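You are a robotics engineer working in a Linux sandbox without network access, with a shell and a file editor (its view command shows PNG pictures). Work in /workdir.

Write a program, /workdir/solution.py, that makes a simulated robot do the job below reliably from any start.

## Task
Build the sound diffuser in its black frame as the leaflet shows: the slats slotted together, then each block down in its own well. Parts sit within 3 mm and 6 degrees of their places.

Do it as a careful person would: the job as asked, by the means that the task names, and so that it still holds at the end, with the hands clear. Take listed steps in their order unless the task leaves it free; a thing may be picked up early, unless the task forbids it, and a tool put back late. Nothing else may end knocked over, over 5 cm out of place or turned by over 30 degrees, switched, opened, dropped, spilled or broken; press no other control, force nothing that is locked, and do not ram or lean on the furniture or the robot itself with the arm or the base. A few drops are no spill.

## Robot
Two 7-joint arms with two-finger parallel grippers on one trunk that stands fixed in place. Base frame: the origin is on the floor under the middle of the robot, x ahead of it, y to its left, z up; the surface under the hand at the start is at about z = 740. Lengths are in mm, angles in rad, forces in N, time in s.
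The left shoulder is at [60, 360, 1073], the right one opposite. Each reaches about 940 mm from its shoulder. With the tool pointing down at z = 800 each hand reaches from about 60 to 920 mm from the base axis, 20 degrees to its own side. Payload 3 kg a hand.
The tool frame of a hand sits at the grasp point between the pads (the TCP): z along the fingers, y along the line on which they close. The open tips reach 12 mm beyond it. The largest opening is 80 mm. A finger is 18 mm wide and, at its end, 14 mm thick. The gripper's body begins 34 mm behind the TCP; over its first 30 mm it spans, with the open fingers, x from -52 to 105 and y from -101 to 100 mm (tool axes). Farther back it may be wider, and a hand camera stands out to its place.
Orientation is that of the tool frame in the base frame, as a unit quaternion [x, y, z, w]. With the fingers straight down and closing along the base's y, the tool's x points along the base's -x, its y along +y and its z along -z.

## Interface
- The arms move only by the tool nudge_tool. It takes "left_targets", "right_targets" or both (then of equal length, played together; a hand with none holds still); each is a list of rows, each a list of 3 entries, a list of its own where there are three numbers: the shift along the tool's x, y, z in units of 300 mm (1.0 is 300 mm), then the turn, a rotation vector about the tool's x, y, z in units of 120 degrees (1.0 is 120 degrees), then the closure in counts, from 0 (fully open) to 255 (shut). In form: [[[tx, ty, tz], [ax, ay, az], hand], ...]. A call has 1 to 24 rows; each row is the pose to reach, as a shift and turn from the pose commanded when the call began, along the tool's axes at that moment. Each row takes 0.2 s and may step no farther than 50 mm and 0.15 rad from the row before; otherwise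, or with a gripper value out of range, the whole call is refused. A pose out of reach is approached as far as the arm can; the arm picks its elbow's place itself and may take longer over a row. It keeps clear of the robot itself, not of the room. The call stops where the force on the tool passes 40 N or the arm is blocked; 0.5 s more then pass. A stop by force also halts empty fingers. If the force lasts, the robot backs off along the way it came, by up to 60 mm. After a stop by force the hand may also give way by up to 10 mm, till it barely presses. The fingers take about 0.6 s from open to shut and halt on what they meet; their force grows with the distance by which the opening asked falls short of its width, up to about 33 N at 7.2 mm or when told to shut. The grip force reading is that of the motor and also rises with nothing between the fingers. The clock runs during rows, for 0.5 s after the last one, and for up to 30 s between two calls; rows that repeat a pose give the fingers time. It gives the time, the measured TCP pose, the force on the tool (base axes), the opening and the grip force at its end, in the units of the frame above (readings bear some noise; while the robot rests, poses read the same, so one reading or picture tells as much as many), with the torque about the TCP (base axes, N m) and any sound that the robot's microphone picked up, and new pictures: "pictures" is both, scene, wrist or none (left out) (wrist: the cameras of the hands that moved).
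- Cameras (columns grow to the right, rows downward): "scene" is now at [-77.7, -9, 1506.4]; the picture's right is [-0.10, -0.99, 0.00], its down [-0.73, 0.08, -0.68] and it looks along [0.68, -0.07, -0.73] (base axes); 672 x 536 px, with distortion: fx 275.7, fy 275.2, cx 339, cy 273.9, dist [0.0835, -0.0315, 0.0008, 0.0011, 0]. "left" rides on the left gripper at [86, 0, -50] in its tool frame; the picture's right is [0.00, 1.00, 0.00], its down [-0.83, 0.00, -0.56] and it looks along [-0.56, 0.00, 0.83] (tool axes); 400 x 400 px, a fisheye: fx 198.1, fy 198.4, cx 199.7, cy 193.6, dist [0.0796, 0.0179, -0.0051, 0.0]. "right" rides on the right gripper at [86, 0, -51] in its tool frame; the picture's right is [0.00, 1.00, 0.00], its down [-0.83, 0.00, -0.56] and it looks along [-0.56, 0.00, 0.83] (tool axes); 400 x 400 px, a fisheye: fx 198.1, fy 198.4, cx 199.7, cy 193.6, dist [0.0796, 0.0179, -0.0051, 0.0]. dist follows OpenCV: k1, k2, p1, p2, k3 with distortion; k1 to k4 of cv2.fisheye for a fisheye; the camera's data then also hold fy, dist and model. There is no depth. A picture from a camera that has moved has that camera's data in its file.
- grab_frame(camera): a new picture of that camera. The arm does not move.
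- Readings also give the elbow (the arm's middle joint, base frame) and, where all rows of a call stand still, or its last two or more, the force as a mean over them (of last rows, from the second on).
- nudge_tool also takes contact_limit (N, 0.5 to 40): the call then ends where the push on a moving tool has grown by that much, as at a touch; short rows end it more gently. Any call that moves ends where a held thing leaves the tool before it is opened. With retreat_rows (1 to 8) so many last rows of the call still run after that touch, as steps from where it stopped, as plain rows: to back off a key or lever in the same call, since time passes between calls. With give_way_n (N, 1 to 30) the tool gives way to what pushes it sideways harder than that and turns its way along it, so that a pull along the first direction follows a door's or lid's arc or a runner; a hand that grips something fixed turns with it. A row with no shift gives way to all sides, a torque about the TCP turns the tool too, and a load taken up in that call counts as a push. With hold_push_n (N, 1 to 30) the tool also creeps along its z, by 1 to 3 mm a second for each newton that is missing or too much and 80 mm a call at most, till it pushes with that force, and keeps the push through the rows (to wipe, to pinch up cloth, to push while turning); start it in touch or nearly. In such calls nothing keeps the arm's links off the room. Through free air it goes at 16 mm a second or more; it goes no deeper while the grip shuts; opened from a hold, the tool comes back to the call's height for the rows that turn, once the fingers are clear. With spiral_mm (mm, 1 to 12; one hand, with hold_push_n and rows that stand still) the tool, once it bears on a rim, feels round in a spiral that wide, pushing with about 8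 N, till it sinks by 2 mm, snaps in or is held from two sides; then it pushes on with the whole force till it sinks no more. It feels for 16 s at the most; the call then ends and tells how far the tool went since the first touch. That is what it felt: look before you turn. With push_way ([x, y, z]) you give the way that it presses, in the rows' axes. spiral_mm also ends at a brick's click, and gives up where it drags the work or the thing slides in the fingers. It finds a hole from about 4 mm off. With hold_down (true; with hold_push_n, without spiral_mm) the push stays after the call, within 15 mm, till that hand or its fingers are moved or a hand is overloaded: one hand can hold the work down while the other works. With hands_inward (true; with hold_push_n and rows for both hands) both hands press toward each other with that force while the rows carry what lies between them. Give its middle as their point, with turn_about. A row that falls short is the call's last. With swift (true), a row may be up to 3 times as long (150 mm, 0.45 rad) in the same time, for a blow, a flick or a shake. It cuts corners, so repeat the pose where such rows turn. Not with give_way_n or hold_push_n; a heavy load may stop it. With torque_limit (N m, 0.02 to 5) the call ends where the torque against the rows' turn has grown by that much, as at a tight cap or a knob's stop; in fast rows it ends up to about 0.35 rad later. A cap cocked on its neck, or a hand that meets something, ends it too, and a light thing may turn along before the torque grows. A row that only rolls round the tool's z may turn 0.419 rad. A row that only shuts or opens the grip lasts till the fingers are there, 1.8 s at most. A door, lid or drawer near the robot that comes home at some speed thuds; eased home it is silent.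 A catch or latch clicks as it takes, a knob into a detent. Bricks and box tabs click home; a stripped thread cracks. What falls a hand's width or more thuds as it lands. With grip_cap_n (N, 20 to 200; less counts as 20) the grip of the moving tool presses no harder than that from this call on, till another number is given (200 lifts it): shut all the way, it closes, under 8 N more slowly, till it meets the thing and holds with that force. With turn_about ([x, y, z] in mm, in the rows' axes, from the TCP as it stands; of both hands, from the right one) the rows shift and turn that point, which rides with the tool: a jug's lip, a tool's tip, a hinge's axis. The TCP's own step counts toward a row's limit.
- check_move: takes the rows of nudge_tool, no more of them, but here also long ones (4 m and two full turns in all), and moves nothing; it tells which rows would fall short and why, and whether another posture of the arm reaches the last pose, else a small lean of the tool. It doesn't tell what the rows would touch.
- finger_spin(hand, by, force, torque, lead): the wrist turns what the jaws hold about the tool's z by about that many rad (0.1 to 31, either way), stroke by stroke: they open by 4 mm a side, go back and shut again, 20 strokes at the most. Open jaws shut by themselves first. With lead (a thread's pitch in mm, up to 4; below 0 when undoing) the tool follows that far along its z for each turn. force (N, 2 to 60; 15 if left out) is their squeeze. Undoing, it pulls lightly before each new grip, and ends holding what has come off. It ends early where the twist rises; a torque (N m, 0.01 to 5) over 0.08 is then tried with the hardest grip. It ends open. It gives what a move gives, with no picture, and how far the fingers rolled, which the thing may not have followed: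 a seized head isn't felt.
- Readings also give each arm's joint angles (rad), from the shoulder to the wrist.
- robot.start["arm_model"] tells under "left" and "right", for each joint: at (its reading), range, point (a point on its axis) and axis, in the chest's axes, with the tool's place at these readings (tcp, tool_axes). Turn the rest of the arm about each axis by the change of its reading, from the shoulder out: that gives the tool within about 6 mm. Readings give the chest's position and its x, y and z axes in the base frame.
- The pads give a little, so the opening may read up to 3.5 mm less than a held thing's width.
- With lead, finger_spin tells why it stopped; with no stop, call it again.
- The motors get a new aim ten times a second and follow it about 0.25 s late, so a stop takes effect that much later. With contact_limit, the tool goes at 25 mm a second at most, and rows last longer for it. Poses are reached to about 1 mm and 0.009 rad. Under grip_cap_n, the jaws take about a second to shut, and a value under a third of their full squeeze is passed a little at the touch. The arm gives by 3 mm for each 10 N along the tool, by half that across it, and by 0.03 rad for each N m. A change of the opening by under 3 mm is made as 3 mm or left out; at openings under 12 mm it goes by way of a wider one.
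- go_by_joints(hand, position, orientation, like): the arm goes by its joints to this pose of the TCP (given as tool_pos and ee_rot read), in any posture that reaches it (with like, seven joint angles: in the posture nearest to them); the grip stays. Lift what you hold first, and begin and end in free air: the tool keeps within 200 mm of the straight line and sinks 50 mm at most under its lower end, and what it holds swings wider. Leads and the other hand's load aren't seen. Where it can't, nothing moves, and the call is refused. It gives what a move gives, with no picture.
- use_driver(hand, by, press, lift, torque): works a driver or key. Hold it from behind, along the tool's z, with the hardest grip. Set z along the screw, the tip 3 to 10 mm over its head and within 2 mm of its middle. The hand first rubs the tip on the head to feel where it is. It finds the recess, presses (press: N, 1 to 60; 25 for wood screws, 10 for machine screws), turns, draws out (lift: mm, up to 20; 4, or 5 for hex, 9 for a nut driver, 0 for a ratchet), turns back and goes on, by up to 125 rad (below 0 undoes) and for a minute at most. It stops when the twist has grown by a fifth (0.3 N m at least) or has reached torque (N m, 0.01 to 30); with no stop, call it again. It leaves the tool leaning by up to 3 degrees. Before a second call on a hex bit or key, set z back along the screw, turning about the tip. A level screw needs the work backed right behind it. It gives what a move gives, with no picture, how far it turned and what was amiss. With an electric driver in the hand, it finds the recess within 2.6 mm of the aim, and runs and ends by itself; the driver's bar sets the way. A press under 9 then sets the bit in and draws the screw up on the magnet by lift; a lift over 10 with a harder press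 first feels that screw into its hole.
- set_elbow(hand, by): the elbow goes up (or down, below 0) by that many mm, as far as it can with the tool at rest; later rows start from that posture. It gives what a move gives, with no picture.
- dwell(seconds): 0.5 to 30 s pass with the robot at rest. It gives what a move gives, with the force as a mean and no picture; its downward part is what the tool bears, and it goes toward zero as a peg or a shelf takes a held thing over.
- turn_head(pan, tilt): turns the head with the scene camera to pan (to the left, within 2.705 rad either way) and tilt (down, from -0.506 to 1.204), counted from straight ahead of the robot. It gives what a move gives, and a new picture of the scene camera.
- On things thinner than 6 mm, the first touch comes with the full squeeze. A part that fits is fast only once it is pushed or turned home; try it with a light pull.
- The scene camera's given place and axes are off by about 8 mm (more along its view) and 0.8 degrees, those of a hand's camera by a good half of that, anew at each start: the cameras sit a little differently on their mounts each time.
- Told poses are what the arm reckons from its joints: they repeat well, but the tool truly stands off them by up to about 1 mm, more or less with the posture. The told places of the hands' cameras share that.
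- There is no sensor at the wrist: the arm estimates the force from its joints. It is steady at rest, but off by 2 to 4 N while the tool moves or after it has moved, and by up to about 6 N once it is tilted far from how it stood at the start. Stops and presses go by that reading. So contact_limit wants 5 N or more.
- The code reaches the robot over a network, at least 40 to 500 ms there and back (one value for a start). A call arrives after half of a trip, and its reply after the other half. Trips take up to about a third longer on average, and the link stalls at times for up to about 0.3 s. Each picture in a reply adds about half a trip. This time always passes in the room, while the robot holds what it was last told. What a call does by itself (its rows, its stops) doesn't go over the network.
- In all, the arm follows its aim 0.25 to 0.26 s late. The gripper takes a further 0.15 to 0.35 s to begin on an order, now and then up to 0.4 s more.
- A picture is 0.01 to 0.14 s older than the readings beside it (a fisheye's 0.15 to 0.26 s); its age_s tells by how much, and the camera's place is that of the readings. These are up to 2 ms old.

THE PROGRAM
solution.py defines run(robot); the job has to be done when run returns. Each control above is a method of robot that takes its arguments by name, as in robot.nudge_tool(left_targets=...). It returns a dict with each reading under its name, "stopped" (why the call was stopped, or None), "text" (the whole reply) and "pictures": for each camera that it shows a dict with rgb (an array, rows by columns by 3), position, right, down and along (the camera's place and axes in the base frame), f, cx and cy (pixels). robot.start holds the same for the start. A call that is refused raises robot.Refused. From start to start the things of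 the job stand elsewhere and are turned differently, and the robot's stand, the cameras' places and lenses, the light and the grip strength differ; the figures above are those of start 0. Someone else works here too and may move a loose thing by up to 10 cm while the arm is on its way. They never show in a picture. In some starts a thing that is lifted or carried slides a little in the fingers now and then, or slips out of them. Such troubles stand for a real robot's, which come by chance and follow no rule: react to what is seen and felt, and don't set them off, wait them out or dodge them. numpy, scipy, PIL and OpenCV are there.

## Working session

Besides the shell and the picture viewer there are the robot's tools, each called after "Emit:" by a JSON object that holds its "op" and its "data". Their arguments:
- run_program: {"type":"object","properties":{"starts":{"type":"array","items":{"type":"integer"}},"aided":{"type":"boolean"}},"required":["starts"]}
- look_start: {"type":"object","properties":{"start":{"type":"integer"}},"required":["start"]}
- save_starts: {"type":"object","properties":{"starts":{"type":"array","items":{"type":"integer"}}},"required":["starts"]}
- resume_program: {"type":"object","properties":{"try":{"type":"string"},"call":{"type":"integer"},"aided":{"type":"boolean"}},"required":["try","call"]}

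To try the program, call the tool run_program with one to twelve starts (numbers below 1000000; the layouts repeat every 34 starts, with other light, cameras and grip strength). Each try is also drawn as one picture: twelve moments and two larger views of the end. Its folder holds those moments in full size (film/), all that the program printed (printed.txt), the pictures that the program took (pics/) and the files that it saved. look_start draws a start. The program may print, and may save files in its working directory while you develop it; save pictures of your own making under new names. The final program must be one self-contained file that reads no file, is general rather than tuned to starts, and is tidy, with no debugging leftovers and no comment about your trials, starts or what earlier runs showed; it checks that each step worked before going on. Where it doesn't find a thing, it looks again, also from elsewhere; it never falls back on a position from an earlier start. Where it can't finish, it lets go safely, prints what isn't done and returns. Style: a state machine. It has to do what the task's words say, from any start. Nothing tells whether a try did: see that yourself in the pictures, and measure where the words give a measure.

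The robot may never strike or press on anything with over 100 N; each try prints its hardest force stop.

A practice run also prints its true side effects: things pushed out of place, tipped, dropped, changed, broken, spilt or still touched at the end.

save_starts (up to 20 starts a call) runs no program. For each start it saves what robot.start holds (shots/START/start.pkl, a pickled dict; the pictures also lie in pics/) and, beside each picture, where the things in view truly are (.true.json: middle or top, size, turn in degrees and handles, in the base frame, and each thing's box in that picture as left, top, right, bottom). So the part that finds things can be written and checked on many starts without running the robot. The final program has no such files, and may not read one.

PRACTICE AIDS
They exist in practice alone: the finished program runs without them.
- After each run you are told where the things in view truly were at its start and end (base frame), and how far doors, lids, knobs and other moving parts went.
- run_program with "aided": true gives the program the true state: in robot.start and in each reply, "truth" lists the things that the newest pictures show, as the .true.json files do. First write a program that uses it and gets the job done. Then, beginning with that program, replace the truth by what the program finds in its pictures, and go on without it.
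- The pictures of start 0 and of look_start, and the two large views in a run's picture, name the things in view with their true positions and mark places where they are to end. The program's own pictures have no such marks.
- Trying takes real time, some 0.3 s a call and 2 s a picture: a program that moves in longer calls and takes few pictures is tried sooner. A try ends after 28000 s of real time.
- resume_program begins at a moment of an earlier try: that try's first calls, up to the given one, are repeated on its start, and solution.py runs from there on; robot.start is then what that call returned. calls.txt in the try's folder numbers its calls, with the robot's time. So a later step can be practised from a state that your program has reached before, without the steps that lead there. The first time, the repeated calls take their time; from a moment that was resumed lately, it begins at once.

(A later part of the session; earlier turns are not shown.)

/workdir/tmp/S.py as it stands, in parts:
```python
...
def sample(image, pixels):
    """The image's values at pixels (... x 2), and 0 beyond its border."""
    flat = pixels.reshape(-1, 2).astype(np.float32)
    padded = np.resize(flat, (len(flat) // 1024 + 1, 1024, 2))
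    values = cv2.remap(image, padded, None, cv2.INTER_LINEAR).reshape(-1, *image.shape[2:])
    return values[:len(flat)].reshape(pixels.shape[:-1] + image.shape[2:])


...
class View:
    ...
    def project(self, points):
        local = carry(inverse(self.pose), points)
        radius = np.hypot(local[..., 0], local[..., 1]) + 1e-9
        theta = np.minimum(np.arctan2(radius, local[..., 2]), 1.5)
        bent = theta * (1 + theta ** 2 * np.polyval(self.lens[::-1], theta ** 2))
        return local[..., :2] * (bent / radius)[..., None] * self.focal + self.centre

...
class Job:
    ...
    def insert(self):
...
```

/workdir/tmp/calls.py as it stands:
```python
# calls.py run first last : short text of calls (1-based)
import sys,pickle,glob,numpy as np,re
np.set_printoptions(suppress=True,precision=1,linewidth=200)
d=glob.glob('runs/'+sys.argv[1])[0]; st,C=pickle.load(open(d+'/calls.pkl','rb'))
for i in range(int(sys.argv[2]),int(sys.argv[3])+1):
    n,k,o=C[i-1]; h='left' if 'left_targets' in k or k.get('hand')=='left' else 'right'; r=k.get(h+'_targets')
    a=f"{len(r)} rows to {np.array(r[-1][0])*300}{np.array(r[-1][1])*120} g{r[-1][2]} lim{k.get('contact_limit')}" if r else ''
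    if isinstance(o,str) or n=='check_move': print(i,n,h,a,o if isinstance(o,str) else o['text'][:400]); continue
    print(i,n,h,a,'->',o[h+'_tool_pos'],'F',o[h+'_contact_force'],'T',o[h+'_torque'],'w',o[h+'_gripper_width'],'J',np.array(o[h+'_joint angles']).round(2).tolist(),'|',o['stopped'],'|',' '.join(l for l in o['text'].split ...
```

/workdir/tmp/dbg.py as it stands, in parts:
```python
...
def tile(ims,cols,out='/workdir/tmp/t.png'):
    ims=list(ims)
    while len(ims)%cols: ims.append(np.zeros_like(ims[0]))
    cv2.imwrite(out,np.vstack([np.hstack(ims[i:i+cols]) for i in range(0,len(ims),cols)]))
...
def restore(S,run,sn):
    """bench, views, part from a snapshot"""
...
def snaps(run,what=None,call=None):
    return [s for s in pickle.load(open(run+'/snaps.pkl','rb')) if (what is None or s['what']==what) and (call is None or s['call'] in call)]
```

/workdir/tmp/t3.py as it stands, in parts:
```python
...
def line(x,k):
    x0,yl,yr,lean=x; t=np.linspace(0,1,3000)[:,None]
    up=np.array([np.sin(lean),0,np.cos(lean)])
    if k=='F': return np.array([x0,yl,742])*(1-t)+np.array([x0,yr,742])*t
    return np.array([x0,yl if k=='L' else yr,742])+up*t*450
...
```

View /workdir/tmp/t.png

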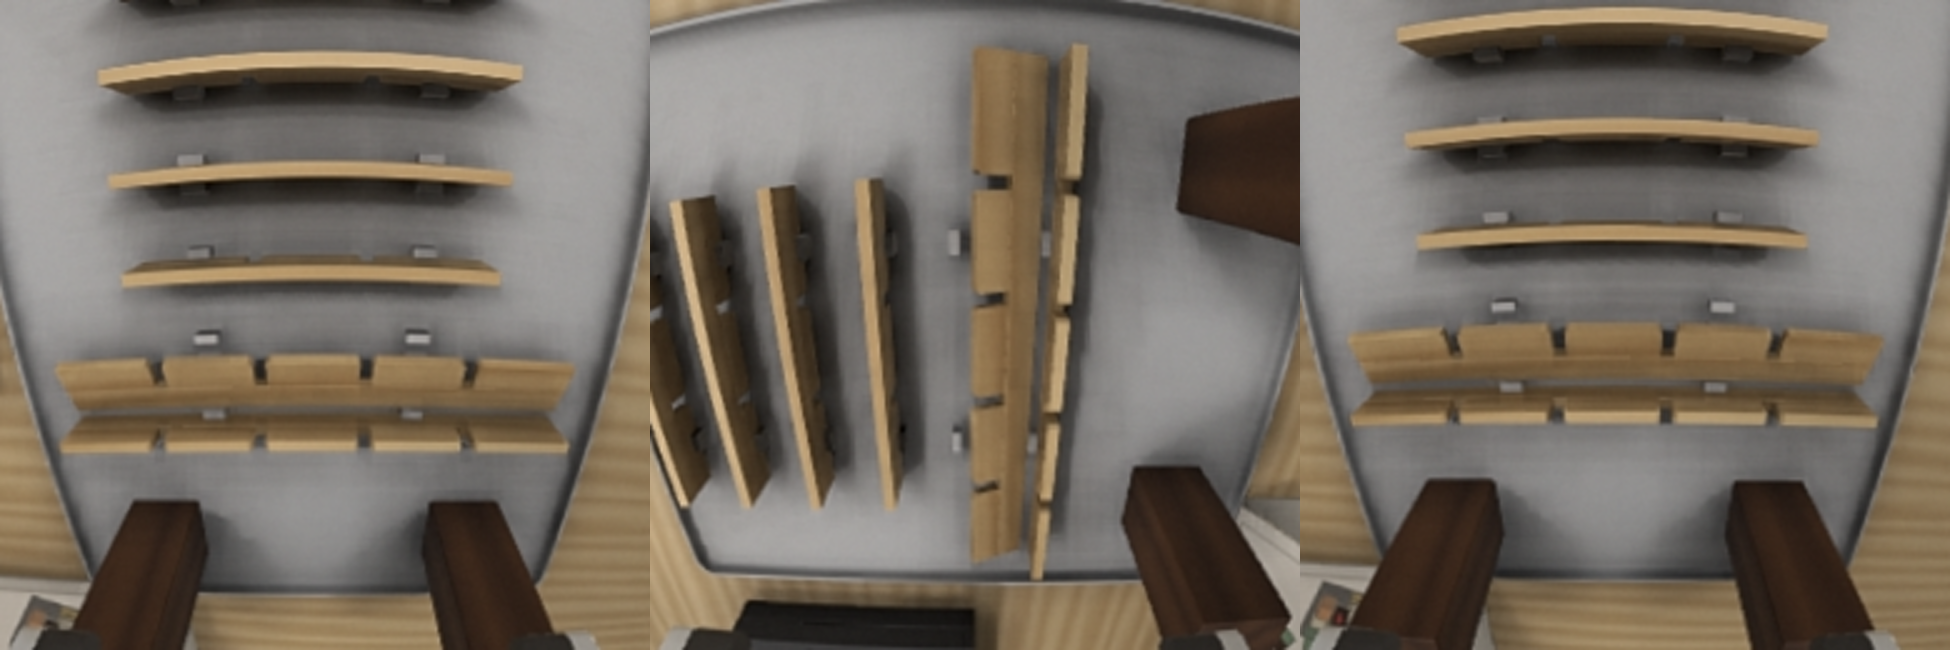

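```bash
cd /workdir && grep -v "block \[" runs/014_start61/log.txt | sed -n '/^#37 /,$p' | cut -c1-190 | grep -v "^#.*\(LOOK_CL\|RECOVER\|SURVEY\)" | head -120; ls runs/014_start61/pics/*left.png | tr '\n' ' ' | sed 's/runs.014_start61.pics.//g'
```

```text
#37 t126 CHECK
   examine brown block 0.92 moved [ 0.   0.3 -2.2][-0.  -0.1  0.1]
#37 t126 PLAN
== left long slat, row 1 from [784.2 155.  759. ][-0.   0.  90.1] to [ 733.5 -139.4  772. ][-0. -0. 90.] grip [45.  -0.  11.4][  0. -20. 180.] cost 6.4 open 25 slant 0
#38 t126 APPROACH
   examine long slat 0.81 moved [ 1.  -0.7 -1.1][-0.1 -0.  -0.1]
#39 t130 GRASP
   touch 8 free short of end [-0.1 -0.3  0.3] F [-0.9, -0.2, -0.3] T [-0.12, -0.15, 0.0]
   width 4.3
#42 t138 CARRY
   DROPPED on purpose at [785.4, 201.2, 832.1]
!!! TROUBLE the part has slipped from the fingers
   joints left [-27.1, 301.8, 1382.0]
   frame 0.76 [ 711.2 -139.4  739.8][ 0.  -0.  -0.1]
   parts 
      short slat [749.1 155.4 758. ][-0.   0.  90.2] 0.69 
      short slat [713.1 155.5 757.5][-0. -0. 90.] 0.68 
      long slat [821.1 155.5 757.1][-0.1  0.  90. ] 0.80 
      short slat [677.  155.3 757.2][ 0. -0. 90.] 0.71 
      short slat [641.1 155.2 757.3][ 0. -0. 90.] 0.64 
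      missing {'long slat': 1}
   cpu 36
   guess long slat [770.9 153.6 754.7][-90.    0.   91.9] 0.91 of 20
   judged 0.9 ['long slat [770.9 153.5 754.8][-90.    0.   91.8] 0.90'] missing {}
#58 t211 PLAN
== left long slat, row 1 from [821.1 155.5 757.1][-0.1  0.  90. ] to [ 733.6 -139.4  771.8][-0.  -0.  89.9] grip [45.  -0.  11.4][  0. -20. 180.] cost 7.2 open 25 slant 0
#59 t211 APPROACH
   examine long slat 0.79 moved [-0.7 -0.1 -0.4][-0.1  0.  -0.1]
#60 t214 GRASP
   touch 8 free short of end [-0.8  0.5 -0.7] F [-0.4, -0.3, -0.8] T [0.12, -0.07, -0.06]
!!! TROUBLE the fingers have missed the long slat
   width 13.9
   frame 0.76 [ 711.4 -139.7  740. ][ 0.   0.  -0.2]
   parts 
      short slat [749.8 155.4 758.1][-0.   0.  90.1] 0.67 
      long slat [821.9 155.2 756.4][-0.2  0.1 89.9] 0.85 
      short slat [677.6 155.5 757.4][ 0.  -0.  90.1] 0.70 
      short slat [641.5 155.3 757.2][ 0.1 -0.  90. ] 0.66 
      long slat [771.3 153.5 755.4][-90.    0.   91.9] 0.90 
      missing {'short slat': 1}
   cpu 28
   guess short slat [771.4 198.5 746.7][90.  -0.  91.1] 0.76 of 37
   judged 0.9 [] missing {'short slat': 1}
   guess short slat [713.5 155.3 757.3][-0. -0. 90.] 0.65 of 34
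   judged 0.89 ['short slat [713.5 155.2 757.3][-0. -0. 90.] 0.89'] missing {}
#79 t301 PLAN
== left long slat, row 1 from [821.9 155.2 756.4][-0.2  0.1 89.9] to [ 733.9 -139.7  772. ][ 0.  -0.  89.8] grip [45.  -0.  11.4][  0. -20. 180.] cost 7.3 open 25 slant 0
#80 t301 APPROACH
   examine long slat 0.81 moved [-0.   0.2 -0.1][-0.   0.  -0.1]
#81 t304 GRASP
   touch 8 free short of end [-0.6 -0.2 -0.7] F [0.0, 0.3, -0.5] T [-0.11, 0.24, -0.08]
!!! TROUBLE the fingers have missed the long slat
   width 13.9
   frame 0.76 [ 711.6 -139.5  739.8][ 0.  -0.  -0.1]
   parts 
      short slat [750.3 155.4 758.2][-0.1 -0.  90.2] 0.68 
      long slat [822.2 155.4 756.6][-0.3  0.1 89.8] 0.84 
      short slat [677.9 155.8 757.3][ 0.  -0.  90.2] 0.72 
      short slat [641.7 155.7 757.1][ 0.1 -0.  90. ] 0.70 
      long slat [771.8 153.7 755.6][-90.    0.   91.8] 0.93 
      short slat [714.1 155.4 758.2][-0.1 -0.  90. ] 0.62 
      missing {}
#95 t342 PLAN
== left long slat, row 1 from [822.2 155.4 756.6][-0.3  0.1 89.8] to [ 734.1 -139.5  771.8][-0.  -0.  89.9] grip [45.  -0.  11.4][  0. -20. 180.] cost 7.3 open 25 slant 0
#97 t346 APPROACH
   examine long slat 0.81 moved [-0.5  0.4  0.2][-0.  0. -0.]
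#98 t352 GRASP
   touch 8 free short of end [-0.6  0.5 -0.5] F [0.8, 0.4, -1.1] T [-0.17, 0.19, -0.06]
   width 4.7
#101 t360 CARRY
   DROPPED on purpose at [821.6, 200.5, 831.3]
!!! TROUBLE the part has slipped from the fingers
   frame 0.76 [ 711.5 -139.4  739.8][ 0.   0.  -0.1]
   parts 
      short slat [750.1 155.3 758.5][-0.1  0.  90.2] 0.62 
      short slat [677.8 155.2 758. ][ 0.1 -0.  90. ] 0.61 
      short slat [641.7 155.7 757.3][ 0.1 -0.  90. ] 0.71 
      long slat [771.5 153.6 755.9][-90.    0.   91.8] 0.93 
      missing {'long slat': 1, 'short slat': 1}
   cpu 62
   guess long slat [821.6 155.6 756.8][-0.  -0.  90.2] 0.85 of 59
   judged 0.86 ['long slat [821.4 155.6 756.4][-0.  -0.  90.1] 0.86'] missing {'short slat': 1}
   guess short slat [773.4 110.  753.3][90.  -0.  92.1] 0.83 of 44
   judged 0.82 ['short slat [772.5 116.7 753.1][-90.  -0.  92.] 0.83'] missing {}
#118 t442 PLAN
== left long slat, row 1 from [821.4 155.6 756.4][-0.  -0.  90.1] to [ 734.  -139.4  771.8][ 0.  -0.  89.9] grip [45.  -0.  11.4][  0. -20. 180.] cost 7.2 open 25 slant 0
#119 t442 APPROACH
   examine long slat 0.88 moved [-0.7  0.1 -0.4][-0.1  0.   0. ]
#120 t445 GRASP
   touch 8 free short of end [-0.2 -0.3  0.2] F [-1.0, -0.2, -1.2] T [0.07, -0.11, 0.05]
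   width 4.7
#123 t453 CARRY
   DROPPED on purpose at [821.7, 199.7, 831.1]
!!! TROUBLE the part has slipped from the fingers
   frame 0.76 [ 710.9 -139.5  739.7][-0.  -0.  -0.1]
   parts 
      short slat [750.2 155.5 757.6][-0.1  0.  90.2] 0.70 
      short slat [677.6 155.6 757. ][ 0.1 -0.  90. ] 0.65 
      short slat [641.5 155.6 756.5][ 0.2  0.  90. ] 0.69 
      long slat [771.8 153.6 755.1][-90.    0.   91.8] 0.96 
      missing {'long slat': 1, 'short slat': 1}
   cpu 63
   guess long slat [815.3 155.2 754.8][-90.    0.   89.9] 0.89 of 75
   judged 0.87 ['long slat [815.3 155.1 754.9][-90.   -0.   89.8] 0.87'] missing {'short slat': 1}
   guess short slat [713.7 155.4 756.7][-0. -0. 90.] 0.72 of 40
   judged 0.88 ['short slat [713.6 155.3 757.2][-0.  -0.  89.9] 0.89'] missing {}
#140 t534 PLAN
!!! TROUBLE no way is seen to place a long slat
   cpu 1007
#140 t534 FINISH
000_left.png 003_left.png 005_left.png 006_left.png 008_left.png 009_left.png 024_left.png 026_left.png 027_left.png 028_left.png 030_left.png 031_left.png 033_left.png 034_left.png 036_left.png 039_left.png 046_left.png 052_left.png 054_left.png 064_left.png 066_left.png 067_left.png 069_left.png 070_left.png 079_left.png 080_left.png 082_left.png 089_left.png 091_left.png 092_left.png 093_left.png 094_left.png 102_left.png 103_left.png 104_left.png 105_left.png 108_left.png 114_left.png 116_left.png 117_left.png 118_left.png 119_left.png 127_left.png 136_left.png 137_left.png 138_left.png 140_left.png 141_left.png 148_left.png 149_left.png 150_left.png 151_left.png 153_left.png 162_left.png 163_left.png 164_left.png 165_left.png 166_left.png 174_left.png 175_left.png 176_left.png 177_left.png 
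```

```bash
cd /workdir && cat tmp/slips.py; python3 tmp/slips.py 2>&1 | tail -30 | cut -c1-260; cat tmp/dbg.py | head -60; cat tmp/t4.py
```

```text
import pickle,glob,numpy as np
for d in sorted(glob.glob('runs/*/calls.pkl')):
    st,calls=pickle.load(open(d,'rb'))
    for i,(n,k,o) in enumerate(calls):
        if isinstance(o,dict) and o.get('stopped') and 'left the tool' in o['stopped']:
            h='left' if 'left_targets' in k else 'right'
            j=i
            while j>0 and not (calls[j][0]=='nudge_tool' and calls[j][1].get(h+'_targets') and calls[j][1][h+'_targets'][0][2]<250): j-=1
            print(d.split('/')[1],i,'calls since grasp',i-j-1,'grasp at',calls[j][2][h+'_tool_pos'],'stop at',o[h+'_tool_pos'],'dt',round(o['time_s']-calls[j+1][2]['time_s'],1),'rows',len(k[h+'_targets']),'w',o[h+'_gripper_width'], o['text'][:160].replace('\n',' '))
009_start0 387 calls since grasp 2 grasp at [390.4, 59.4, 832.8] stop at [494.8, 34.1, 977.3] dt 3.3 rows 9 w 16.0 time_s: 915.5 left_tool_pos: [494.8, 34.1, 977.3] left_ee_rot: [0.001, 1.0, 0.001, 0.001] left_contact_force: [0.1, 0.8, 0.9] left_torque: [-0.06
011_start5 190 calls since grasp 1 grasp at [625.4, -275.1, 783.8] stop at [625.0, -275.2, 854.7] dt 1.3 rows 6 w 0.0 time_s: 453.5 left_tool_pos: [400.4, 439.9, 1019.7] left_ee_rot: [0.002, 1.0, -0.001, -0.002] left_contact_force: [0.0, -0.6, 1.4] left_torque
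011_start5 286 calls since grasp 1 grasp at [695.8, -134.5, 817.4] stop at [696.1, -134.5, 893.7] dt 1.5 rows 6 w 0.0 time_s: 671.1 left_tool_pos: [401.4, 439.9, 1019.8] left_ee_rot: [0.002, 1.0, -0.001, -0.002] left_contact_force: [-0.8, -1.0, 1.2] left_torqu
012_start20 307 calls since grasp 1 grasp at [866.6, -354.6, 819.3] stop at [866.0, -354.5, 905.1] dt 1.6 rows 6 w 0.0 time_s: 736.2 left_tool_pos: [400.0, 439.9, 1020.3] left_ee_rot: [-0.001, 1.0, 0.001, 0.001] left_contact_force: [1.7, 0.7, 1.4] left_torque:
012_start4 26 calls since grasp 1 grasp at [788.7, 256.9, 836.9] stop at [788.7, 257.4, 934.1] dt 1.9 rows 6 w 0.0 time_s: 99.5 left_tool_pos: [788.7, 257.4, 934.1] left_ee_rot: [-0.002, 1.0, 0.0, 0.002] left_contact_force: [-0.7, 0.4, 1.0] left_torque: [0.03,
012_start4 306 calls since grasp 1 grasp at [760.4, -374.0, 815.5] stop at [760.3, -374.9, 897.1] dt 1.8 rows 6 w 0.0 time_s: 854.0 left_tool_pos: [398.9, 439.7, 1019.9] left_ee_rot: [-0.001, 1.0, 0.0, 0.0] left_contact_force: [0.5, 0.5, 0.8] left_torque: [-0.
013_start34 40 calls since grasp 2 grasp at [683.8, 256.0, 766.0] stop at [646.2, 33.1, 892.8] dt 4.9 rows 11 w 0.0 time_s: 122.0 left_tool_pos: [646.2, 33.1, 892.8] left_ee_rot: [0.707, 0.707, 0.0, 0.0] left_contact_force: [2.0, 0.3, 0.6] left_mean force: [1.
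013_start34 61 calls since grasp 1 grasp at [719.7, 256.5, 765.9] stop at [719.6, 256.4, 829.1] dt 2.6 rows 6 w 0.0 time_s: 212.8 left_tool_pos: [719.6, 256.4, 829.1] left_ee_rot: [0.71, 0.705, 0.0, -0.002] left_contact_force: [1.9, -0.7, 1.1] left_mean force:
013_start34 82 calls since grasp 2 grasp at [719.5, 255.5, 765.5] stop at [675.1, 107.9, 891.9] dt 4.4 rows 11 w 0.0 time_s: 293.3 left_tool_pos: [675.1, 107.9, 891.9] left_ee_rot: [0.709, 0.705, -0.001, 0.0] left_contact_force: [2.0, 0.2, 0.6] left_mean force
013_start36 37 calls since grasp 2 grasp at [734.9, 306.2, 766.7] stop at [701.3, 121.1, 892.0] dt 5.1 rows 11 w 0.0 time_s: 111.4 left_tool_pos: [701.3, 121.1, 892.0] left_ee_rot: [0.707, 0.707, 0.002, 0.001] left_contact_force: [0.3, -0.3, 1.5] left_mean for
013_start36 56 calls since grasp 1 grasp at [771.0, 305.1, 766.2] stop at [770.1, 305.9, 828.8] dt 2.4 rows 6 w 0.0 time_s: 192.5 left_tool_pos: [770.1, 305.9, 828.8] left_ee_rot: [0.706, 0.708, -0.001, -0.001] left_contact_force: [-1.5, 0.4, 1.7] left_mean fo
013_start36 96 calls since grasp 1 grasp at [711.6, 176.2, 790.2] stop at [711.5, 176.3, 875.1] dt 2.7 rows 6 w 0.0 time_s: 307.9 left_tool_pos: [711.5, 176.3, 875.1] left_ee_rot: [0.712, 0.698, 0.05, -0.054] left_contact_force: [-1.0, 0.0, -0.5] left_mean for
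013_start41 57 calls since grasp 3 grasp at [770.6, 156.8, 765.5] stop at [638.8, -138.1, 891.3] dt 7.9 rows 12 w 0.0 time_s: 169.8 left_tool_pos: [638.8, -138.1, 891.3] left_ee_rot: [0.707, 0.707, -0.001, 0.0] left_contact_force: [0.2, 1.2, 1.5] left_mean for
013_start54 89 calls since grasp 1 grasp at [783.5, 205.1, 766.5] stop at [783.3, 205.1, 830.3] dt 2.9 rows 6 w 0.0 time_s: 348.3 left_tool_pos: [783.3, 205.1, 830.3] left_ee_rot: [0.7, 0.708, -0.064, 0.065] left_contact_force: [-0.9, -1.6, -0.9] left_mean for
013_start54 123 calls since grasp 1 grasp at [784.7, 249.1, 766.7] stop at [784.4, 249.0, 829.7] dt 2.5 rows 6 w 0.0 time_s: 462.0 left_tool_pos: [784.4, 249.0, 829.7] left_ee_rot: [0.699, 0.71, -0.062, 0.062] left_contact_force: [-0.7, -1.8, -0.7] left_mean f
013_start54 143 calls since grasp 1 grasp at [784.0, 249.2, 767.0] stop at [783.8, 248.8, 830.9] dt 3.0 rows 6 w 0.0 time_s: 545.5 left_tool_pos: [783.8, 248.8, 830.9] left_ee_rot: [0.697, 0.705, -0.092, 0.095] left_contact_force: [-1.2, -1.3, -1.0] left_mean 
014_start35 37 calls since grasp 1 grasp at [684.8, 155.8, 766.6] stop at [684.6, 156.1, 829.3] dt 3.3 rows 6 w 0.0 time_s: 133.2 left_tool_pos: [684.6, 156.1, 829.3] left_ee_rot: [0.707, 0.707, -0.001, 0.002] left_contact_force: [-0.3, 0.0, -0.1] left_mean fo
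014_start35 58 calls since grasp 1 grasp at [684.1, 157.1, 766.3] stop at [684.1, 157.1, 828.9] dt 3.3 rows 6 w 0.0 time_s: 223.5 left_tool_pos: [684.1, 157.1, 828.9] left_ee_rot: [0.709, 0.705, 0.001, 0.0] left_contact_force: [-0.4, 0.9, 1.1] left_mean force:
014_start35 80 calls since grasp 2 grasp at [683.9, 158.4, 765.7] stop at [632.7, -139.5, 892.0] dt 7.9 rows 11 w 0.0 time_s: 319.0 left_tool_pos: [632.7, -139.5, 892.0] left_ee_rot: [0.707, 0.707, 0.001, -0.001] left_contact_force: [-0.2, -0.4, 0.2] left_mean
014_start41 31 calls since grasp 4 grasp at [838.5, 156.6, 839.1] stop at [403.6, -39.5, 860.9] dt 12.6 rows 3 w 0.0 time_s: 108.1 left_tool_pos: [403.6, -39.5, 860.9] left_ee_rot: [0.0, 0.992, 0.003, 0.125] left_contact_force: [0.2, -1.4, -0.5] left_torque: [
014_start57 37 calls since grasp 1 grasp at [784.4, 306.9, 766.0] stop at [783.7, 307.0, 846.1] dt 1.7 rows 6 w 0.0 time_s: 124.7 left_tool_pos: [783.7, 307.0, 846.1] left_ee_rot: [0.707, 0.707, -0.001, 0.0] left_contact_force: [3.3, 1.2, -2.7] left_torque: [-
014_start61 42 calls since grasp 1 grasp at [784.8, 200.7, 769.5] stop at [785.4, 201.2, 832.1] dt 2.5 rows 6 w 0.0 time_s: 140.2 left_tool_pos: [785.4, 201.2, 832.1] left_ee_rot: [0.699, 0.695, -0.122, 0.12] left_contact_force: [0.6, 0.6, -0.4] left_mean forc
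014_start61 101 calls since grasp 1 grasp at [821.4, 200.4, 767.5] stop at [821.6, 200.5, 831.3] dt 2.6 rows 6 w 0.0 time_s: 362.1 left_tool_pos: [821.6, 200.5, 831.3] left_ee_rot: [0.697, 0.695, -0.123, 0.124] left_contact_force: [-0.5, -0.3, -1.2] left_mean 
014_start61 123 calls since grasp 1 grasp at [821.0, 199.6, 767.5] stop at [821.7, 199.7, 831.1] dt 2.9 rows 6 w 0.0 time_s: 455.5 left_tool_pos: [821.7, 199.7, 831.1] left_ee_rot: [0.696, 0.697, -0.121, 0.122] left_contact_force: [-0.1, 0.2, -1.0] left_mean f
import sys,json,glob,pickle,time
import numpy as np, cv2
np.set_printoptions(suppress=True,precision=2,linewidth=200)
def pic(path):
    p=json.load(open(path[:-4]+'.json')); p['rgb']=cv2.imread(path)[:,:,::-1].copy(); return p
def mkview(S,path,cam,opening=80):
    p=pic(path); told=np.eye(4); told[:3,:3]=np.array([p['right'],p['down'],p['along']]).T; told[:3,3]=p['position']
    nom=np.eye(4); nom[:3,:3]=np.array([[0,1,0],[-.827,0,-.562],[-.562,0,.827]]).T; nom[:3,3]=[86,0,-50.5]
    return S.View(p,cam,told@np.linalg.inv(nom),opening)
def draw(S,view,bodies,others=None,sc=2,reach=2):
    im=np.clip(view.rgb,0,255)[:,:,::-1]; im=(255*(im/255.)**.8*(0.6+0.4*view.clear[...,None])).astype(np.uint8)
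    im=cv2.resize(im,None,fx=sc,fy=sc,interpolation=cv2.INTER_CUBIC)
    for b in bodies:
        m=S.Matches(view,b,bodies if others is None else others,reach)
        for u,a in zip(view.project(S.carry(b.pose,m.points)),m.agreeing()):
            cv2.circle(im,tuple((((u+.5)*sc-.5)*16).astype(int)),14,(0,255,0) if a else (0,0,255),-1,cv2.LINE_AA,4)
    return im[::-1,::-1].copy()
PAL={'wood':(60,140,190),'white':(255,255,255),'grey':(150,150,150),'black':(90,0,0),'orange':(0,100,255),'green':(0,200,0),'brown':(120,0,160),'yellow':(0,255,255)}
def classes(view):
    return sum(view.shares[k][...,None]*np.array(c) for k,c in PAL.items()).astype(np.uint8)[::-1,::-1].copy()
def tile(ims,cols,out='/workdir/tmp/t.png'):
    ims=list(ims)
    while len(ims)%cols: ims.append(np.zeros_like(ims[0]))
    cv2.imwrite(out,np.vstack([np.hstack(ims[i:i+cols]) for i in range(0,len(ims),cols)]))
def show(T):
    from scipy.spatial.transform import Rotation
    return f"{T[:3,3].round(2)} {Rotation.from_matrix(T[:3,:3]).as_euler('xyz',degrees=True).round(2)}"

_VC={}; _PF={}
def picfile(run,n):
    import os
    if run not in _PF:
        st,c=pickle.load(open(run+'/calls.pkl','rb')); files=sorted(glob.glob(run+'/pics/*.png'),key=lambda f:int(os.path.basename(f).split('_')[0]))[3:]
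        _PF[run]=dict(zip([i+1 for i,(_,k,o) in enumerate(c) if not isinstance(o,str) and o.get('pictures')],files))
    return _PF[run][n]
def restore(S,run,sn):
    """bench, views, part from a snapshot"""
    b=S.Bench()
    if sn['frame'] is not None: b.set_frame(sn['frame'].copy())
    if sn['leaflet'] is not None: b.leaflet=S.Body('leaflet',sn['leaflet'])
    for s,p in zip(b.seats,sn['seats']):
        if p is not None: s.part=S.Body(s.kind,p.copy())
    b.loose=[S.Body(k,p.copy()) for k,p in sn['loose']]
    views=[]
    for (n,h),tool,op,mount in sn['views']:
        if (run,n) not in _VC:
            if len(_VC)>40: _VC.clear()
            cam=S.Camera(); cam.mount=mount; _VC[run,n]=S.View(pic(picfile(run,n)),cam,tool,op); _VC[run,n].tag=(n,h)
        views.append(_VC[run,n])
    part=None
    if sn['part']: part=b.bodies[sn['part'][2]] if sn['part'][2] is not None else S.Body(sn['part'][0],sn['part'][1].copy())
    return b,views,part
def snaps(run,what=None,call=None):
    return [s for s in pickle.load(open(run+'/snaps.pkl','rb')) if (what is None or s['what']==what) and (call is None or s['call'] in call)]
# offline planner test on all layouts
import sys; sys.path.insert(0,'/workdir/tmp')
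from dbg import *
import S
class Rob:
    Refused=KeyError
    def check_move(s,**k): return {'text':'ok'}
def world(n):
    r=Rob(); r.start=pickle.load(open(f'shots/{n}/start.pkl','rb'))
    th=json.load(open(f'shots/{n}/pics/000_scene.true.json'))['things']
    for f in glob.glob(f'shots/{n}/pics/*.true.json'):
        for t in json.load(open(f))['things']:
            if not any(np.allclose(t['centre'],u['centre']) for u in th): th.append(t)
    b=S.Bench()
    for t in th: b.loose.append(S.Body(t['name'].replace(' wooden',''),S.shift(*t['centre'])@S.turn(z=np.radians(t['yaw']))))
    ls=[p for p in b.loose if p.is_slat]; cy=ls[0].pose[1,3]-295; cx=min(p.pose[0,3] for p in ls)+70
    b.set_frame(S.shift(cx,cy,740)); b.leaflet=S.Body('leaflet',S.shift(cx+226,cy,740)@S.turn(y=.49))
    b.loose=[p for p in b.loose if p.kind!='brown block']
    for d in (-80,0,80): b.loose.append(S.Body('brown block',S.shift(cx+179,cy+295+d,796.5)))
    k=0
    for kind,c in b.missing.items():
        for i in range(c):
            b.loose.append(S.Body(kind,S.shift(cx+170,cy-420-70*k,744+S.SHAPES[kind].size[2]/2))); k+=1
    return r,b,cx,cy,k
class FakePlan(S.Plan):
    def __init__(s,views,middle,radius,height): s.middle=np.asarray(middle,float); s.half=int(radius/s.CELL)
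    def share(s,c):
        t=np.arange(-s.half,s.half+1)*s.CELL; x,y=np.meshgrid(s.middle[0]+t,s.middle[1]+t,indexing='ij')
        return ((x>280)&((x<CX-115)|(abs(y-CY)>460))&(abs(y)<600)).astype(np.float32)
S.Plan=FakePlan
for n in map(int,sys.argv[1:]):
    r,b,CX,CY,k=world(n); arms=[S.Arm(r,'left'),S.Arm(r,'right')]; P=S.Planner(b,arms,lambda m:True); out=[]; t=time.time()
    while b.open_seats and len(out)<40:
        m=P.next_move()
        if not m: out.append('STUCK'); break
        g=m.grip; lean=np.degrees(np.arcsin(-g[2,0])); yaw=np.degrees(m.arm._split(m.goal@g)[3])
        off=np.hypot(*g[:2,3])
        out.append(f"{m.arm.name[0].upper()}{m.part.kind[0]}{'' if m.seat else '>'+str(m.goal[:2,3].round().astype(int))}"+(f"/{lean:.0f}" if abs(lean)>1 else '')+(f"o{off:.0f}" if off>1 else '')+(f"y{yaw:.0f}" if abs(yaw)>1 else ''))
        if m.seat: b.occupy(m.seat,m.part)
        else: m.part.pose=m.goal
    print(n,(int(CX),int(CY)),k,f'{time.time()-t:.0f}s',' '.join(out))
```

```bash
cd /workdir && rm -f tmp/t.png && cat > tmp/t15.py <<'E'
# rectified view of the holders
import sys; sys.path.insert(0,'/workdir/tmp')
from dbg import *
import S
run='runs/014_start57'
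sn=[s for s in snaps(run) if s['what']=='judge'][-1]; b,V,_=restore(S,run,sn)
ims=[]
for v in (V[0],V[1]):
    x,y=np.meshgrid(np.arange(690,850,.25),np.arange(230,385,.25),indexing='ij')
    im=S.sample(v.rgb,v.project(np.stack([x,y,0*x+752.5],-1)))[:,:,::-1].clip(0,255).astype(np.uint8).copy()
    for yy in (305-45,305+45,305-35,305+35): cv2.line(im,(int((yy+1.7-230)*4),0),(int((yy+1.7-230)*4),639),(0,0,255),1)
    for xx in (777,791): cv2.line(im,(0,int((xx-690)*4)),(619,int((xx-690)*4)),(255,0,0),1)
    ims.append(im)
tile(ims,2)
E
python3 tmp/t15.py; python3 tmp/calls.py 014_start41 27 32 | cut -c1-330
```

```text
27 nudge_tool left 3 rows to [11.6  0.  42.9][0. 0. 0.] g70 lim8 -> [838.5, 156.6, 839.1] F [0.1, -0.2, 1.4] T [-0.07, 0.03, -0.03] w 58.0 J [0.37, 1.0, -0.15, 1.22, 0.08, 0.69, 0.26] | None | left joints allow a turn about the tool's z of: [4.363, -2.094]
28 nudge_tool left 2 rows to [0. 0. 0.][0. 0. 0.] g255 limNone -> [838.6, 157.2, 838.6] F [0.2, -0.3, 1.5] T [-0.03, 0.03, 0.01] w 38.1 J [0.37, 1.0, -0.15, 1.22, 0.08, 0.69, 0.26] | None | left joints allow a turn about the tool's z of: [4.363, -2.094]
29 nudge_tool left 6 rows to [ -33.3   -0.2 -123. ][-0. -0.  0.] g255 limNone -> [838.1, 156.8, 966.2] F [-0.9, 0.5, -0.2] T [0.09, -0.1, 0.05] w 38.1 J [0.38, 0.81, -0.16, 1.21, 0.06, 0.88, 0.26] | None | left joints allow a turn about the tool's z of: [4.189, -2.094]
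30 nudge_tool left 15 rows to [ 421.6 -191.7 -113.6][0.1 0.1 0.4] g255 limNone -> [402.8, -37.2, 965.4] F [0.4, -0.6, 0.0] T [0.21, -0.05, -0.1] w 38.1 J [0.95, 0.02, -0.06, 2.39, -0.36, 0.6, 1.18] | None | left joints allow a turn about the tool's z of: [4.712, -0.873]
31 nudge_tool left 1 rows to [-0.7 -0.9  0.9][-0.4  0.5  0.1] g255 limNone -> [403.6, -38.3, 965.3] F [-0.1, -0.9, 0.8] T [0.24, -0.05, -0.02] w 38.1 J [0.95, 0.03, -0.06, 2.38, -0.35, 0.61, 1.17] | None | left joints allow a turn about the tool's z of: [4.712, -0.873]
32 nudge_tool left 3 rows to [ 29.9  -0.9 115.2][0. 0. 0.] g255 lim8 -> [403.6, -39.5, 860.9] F [0.2, -1.4, -0.5] T [0.25, -0.01, 0.0] w 0.0 J [1.01, 0.27, -0.15, 2.39, -0.46, 0.36, 1.29] | stopped in row 3 (left hand): the held thing left the tool; the commanded pose is now the measured one | left joints allow a turn about the 
```

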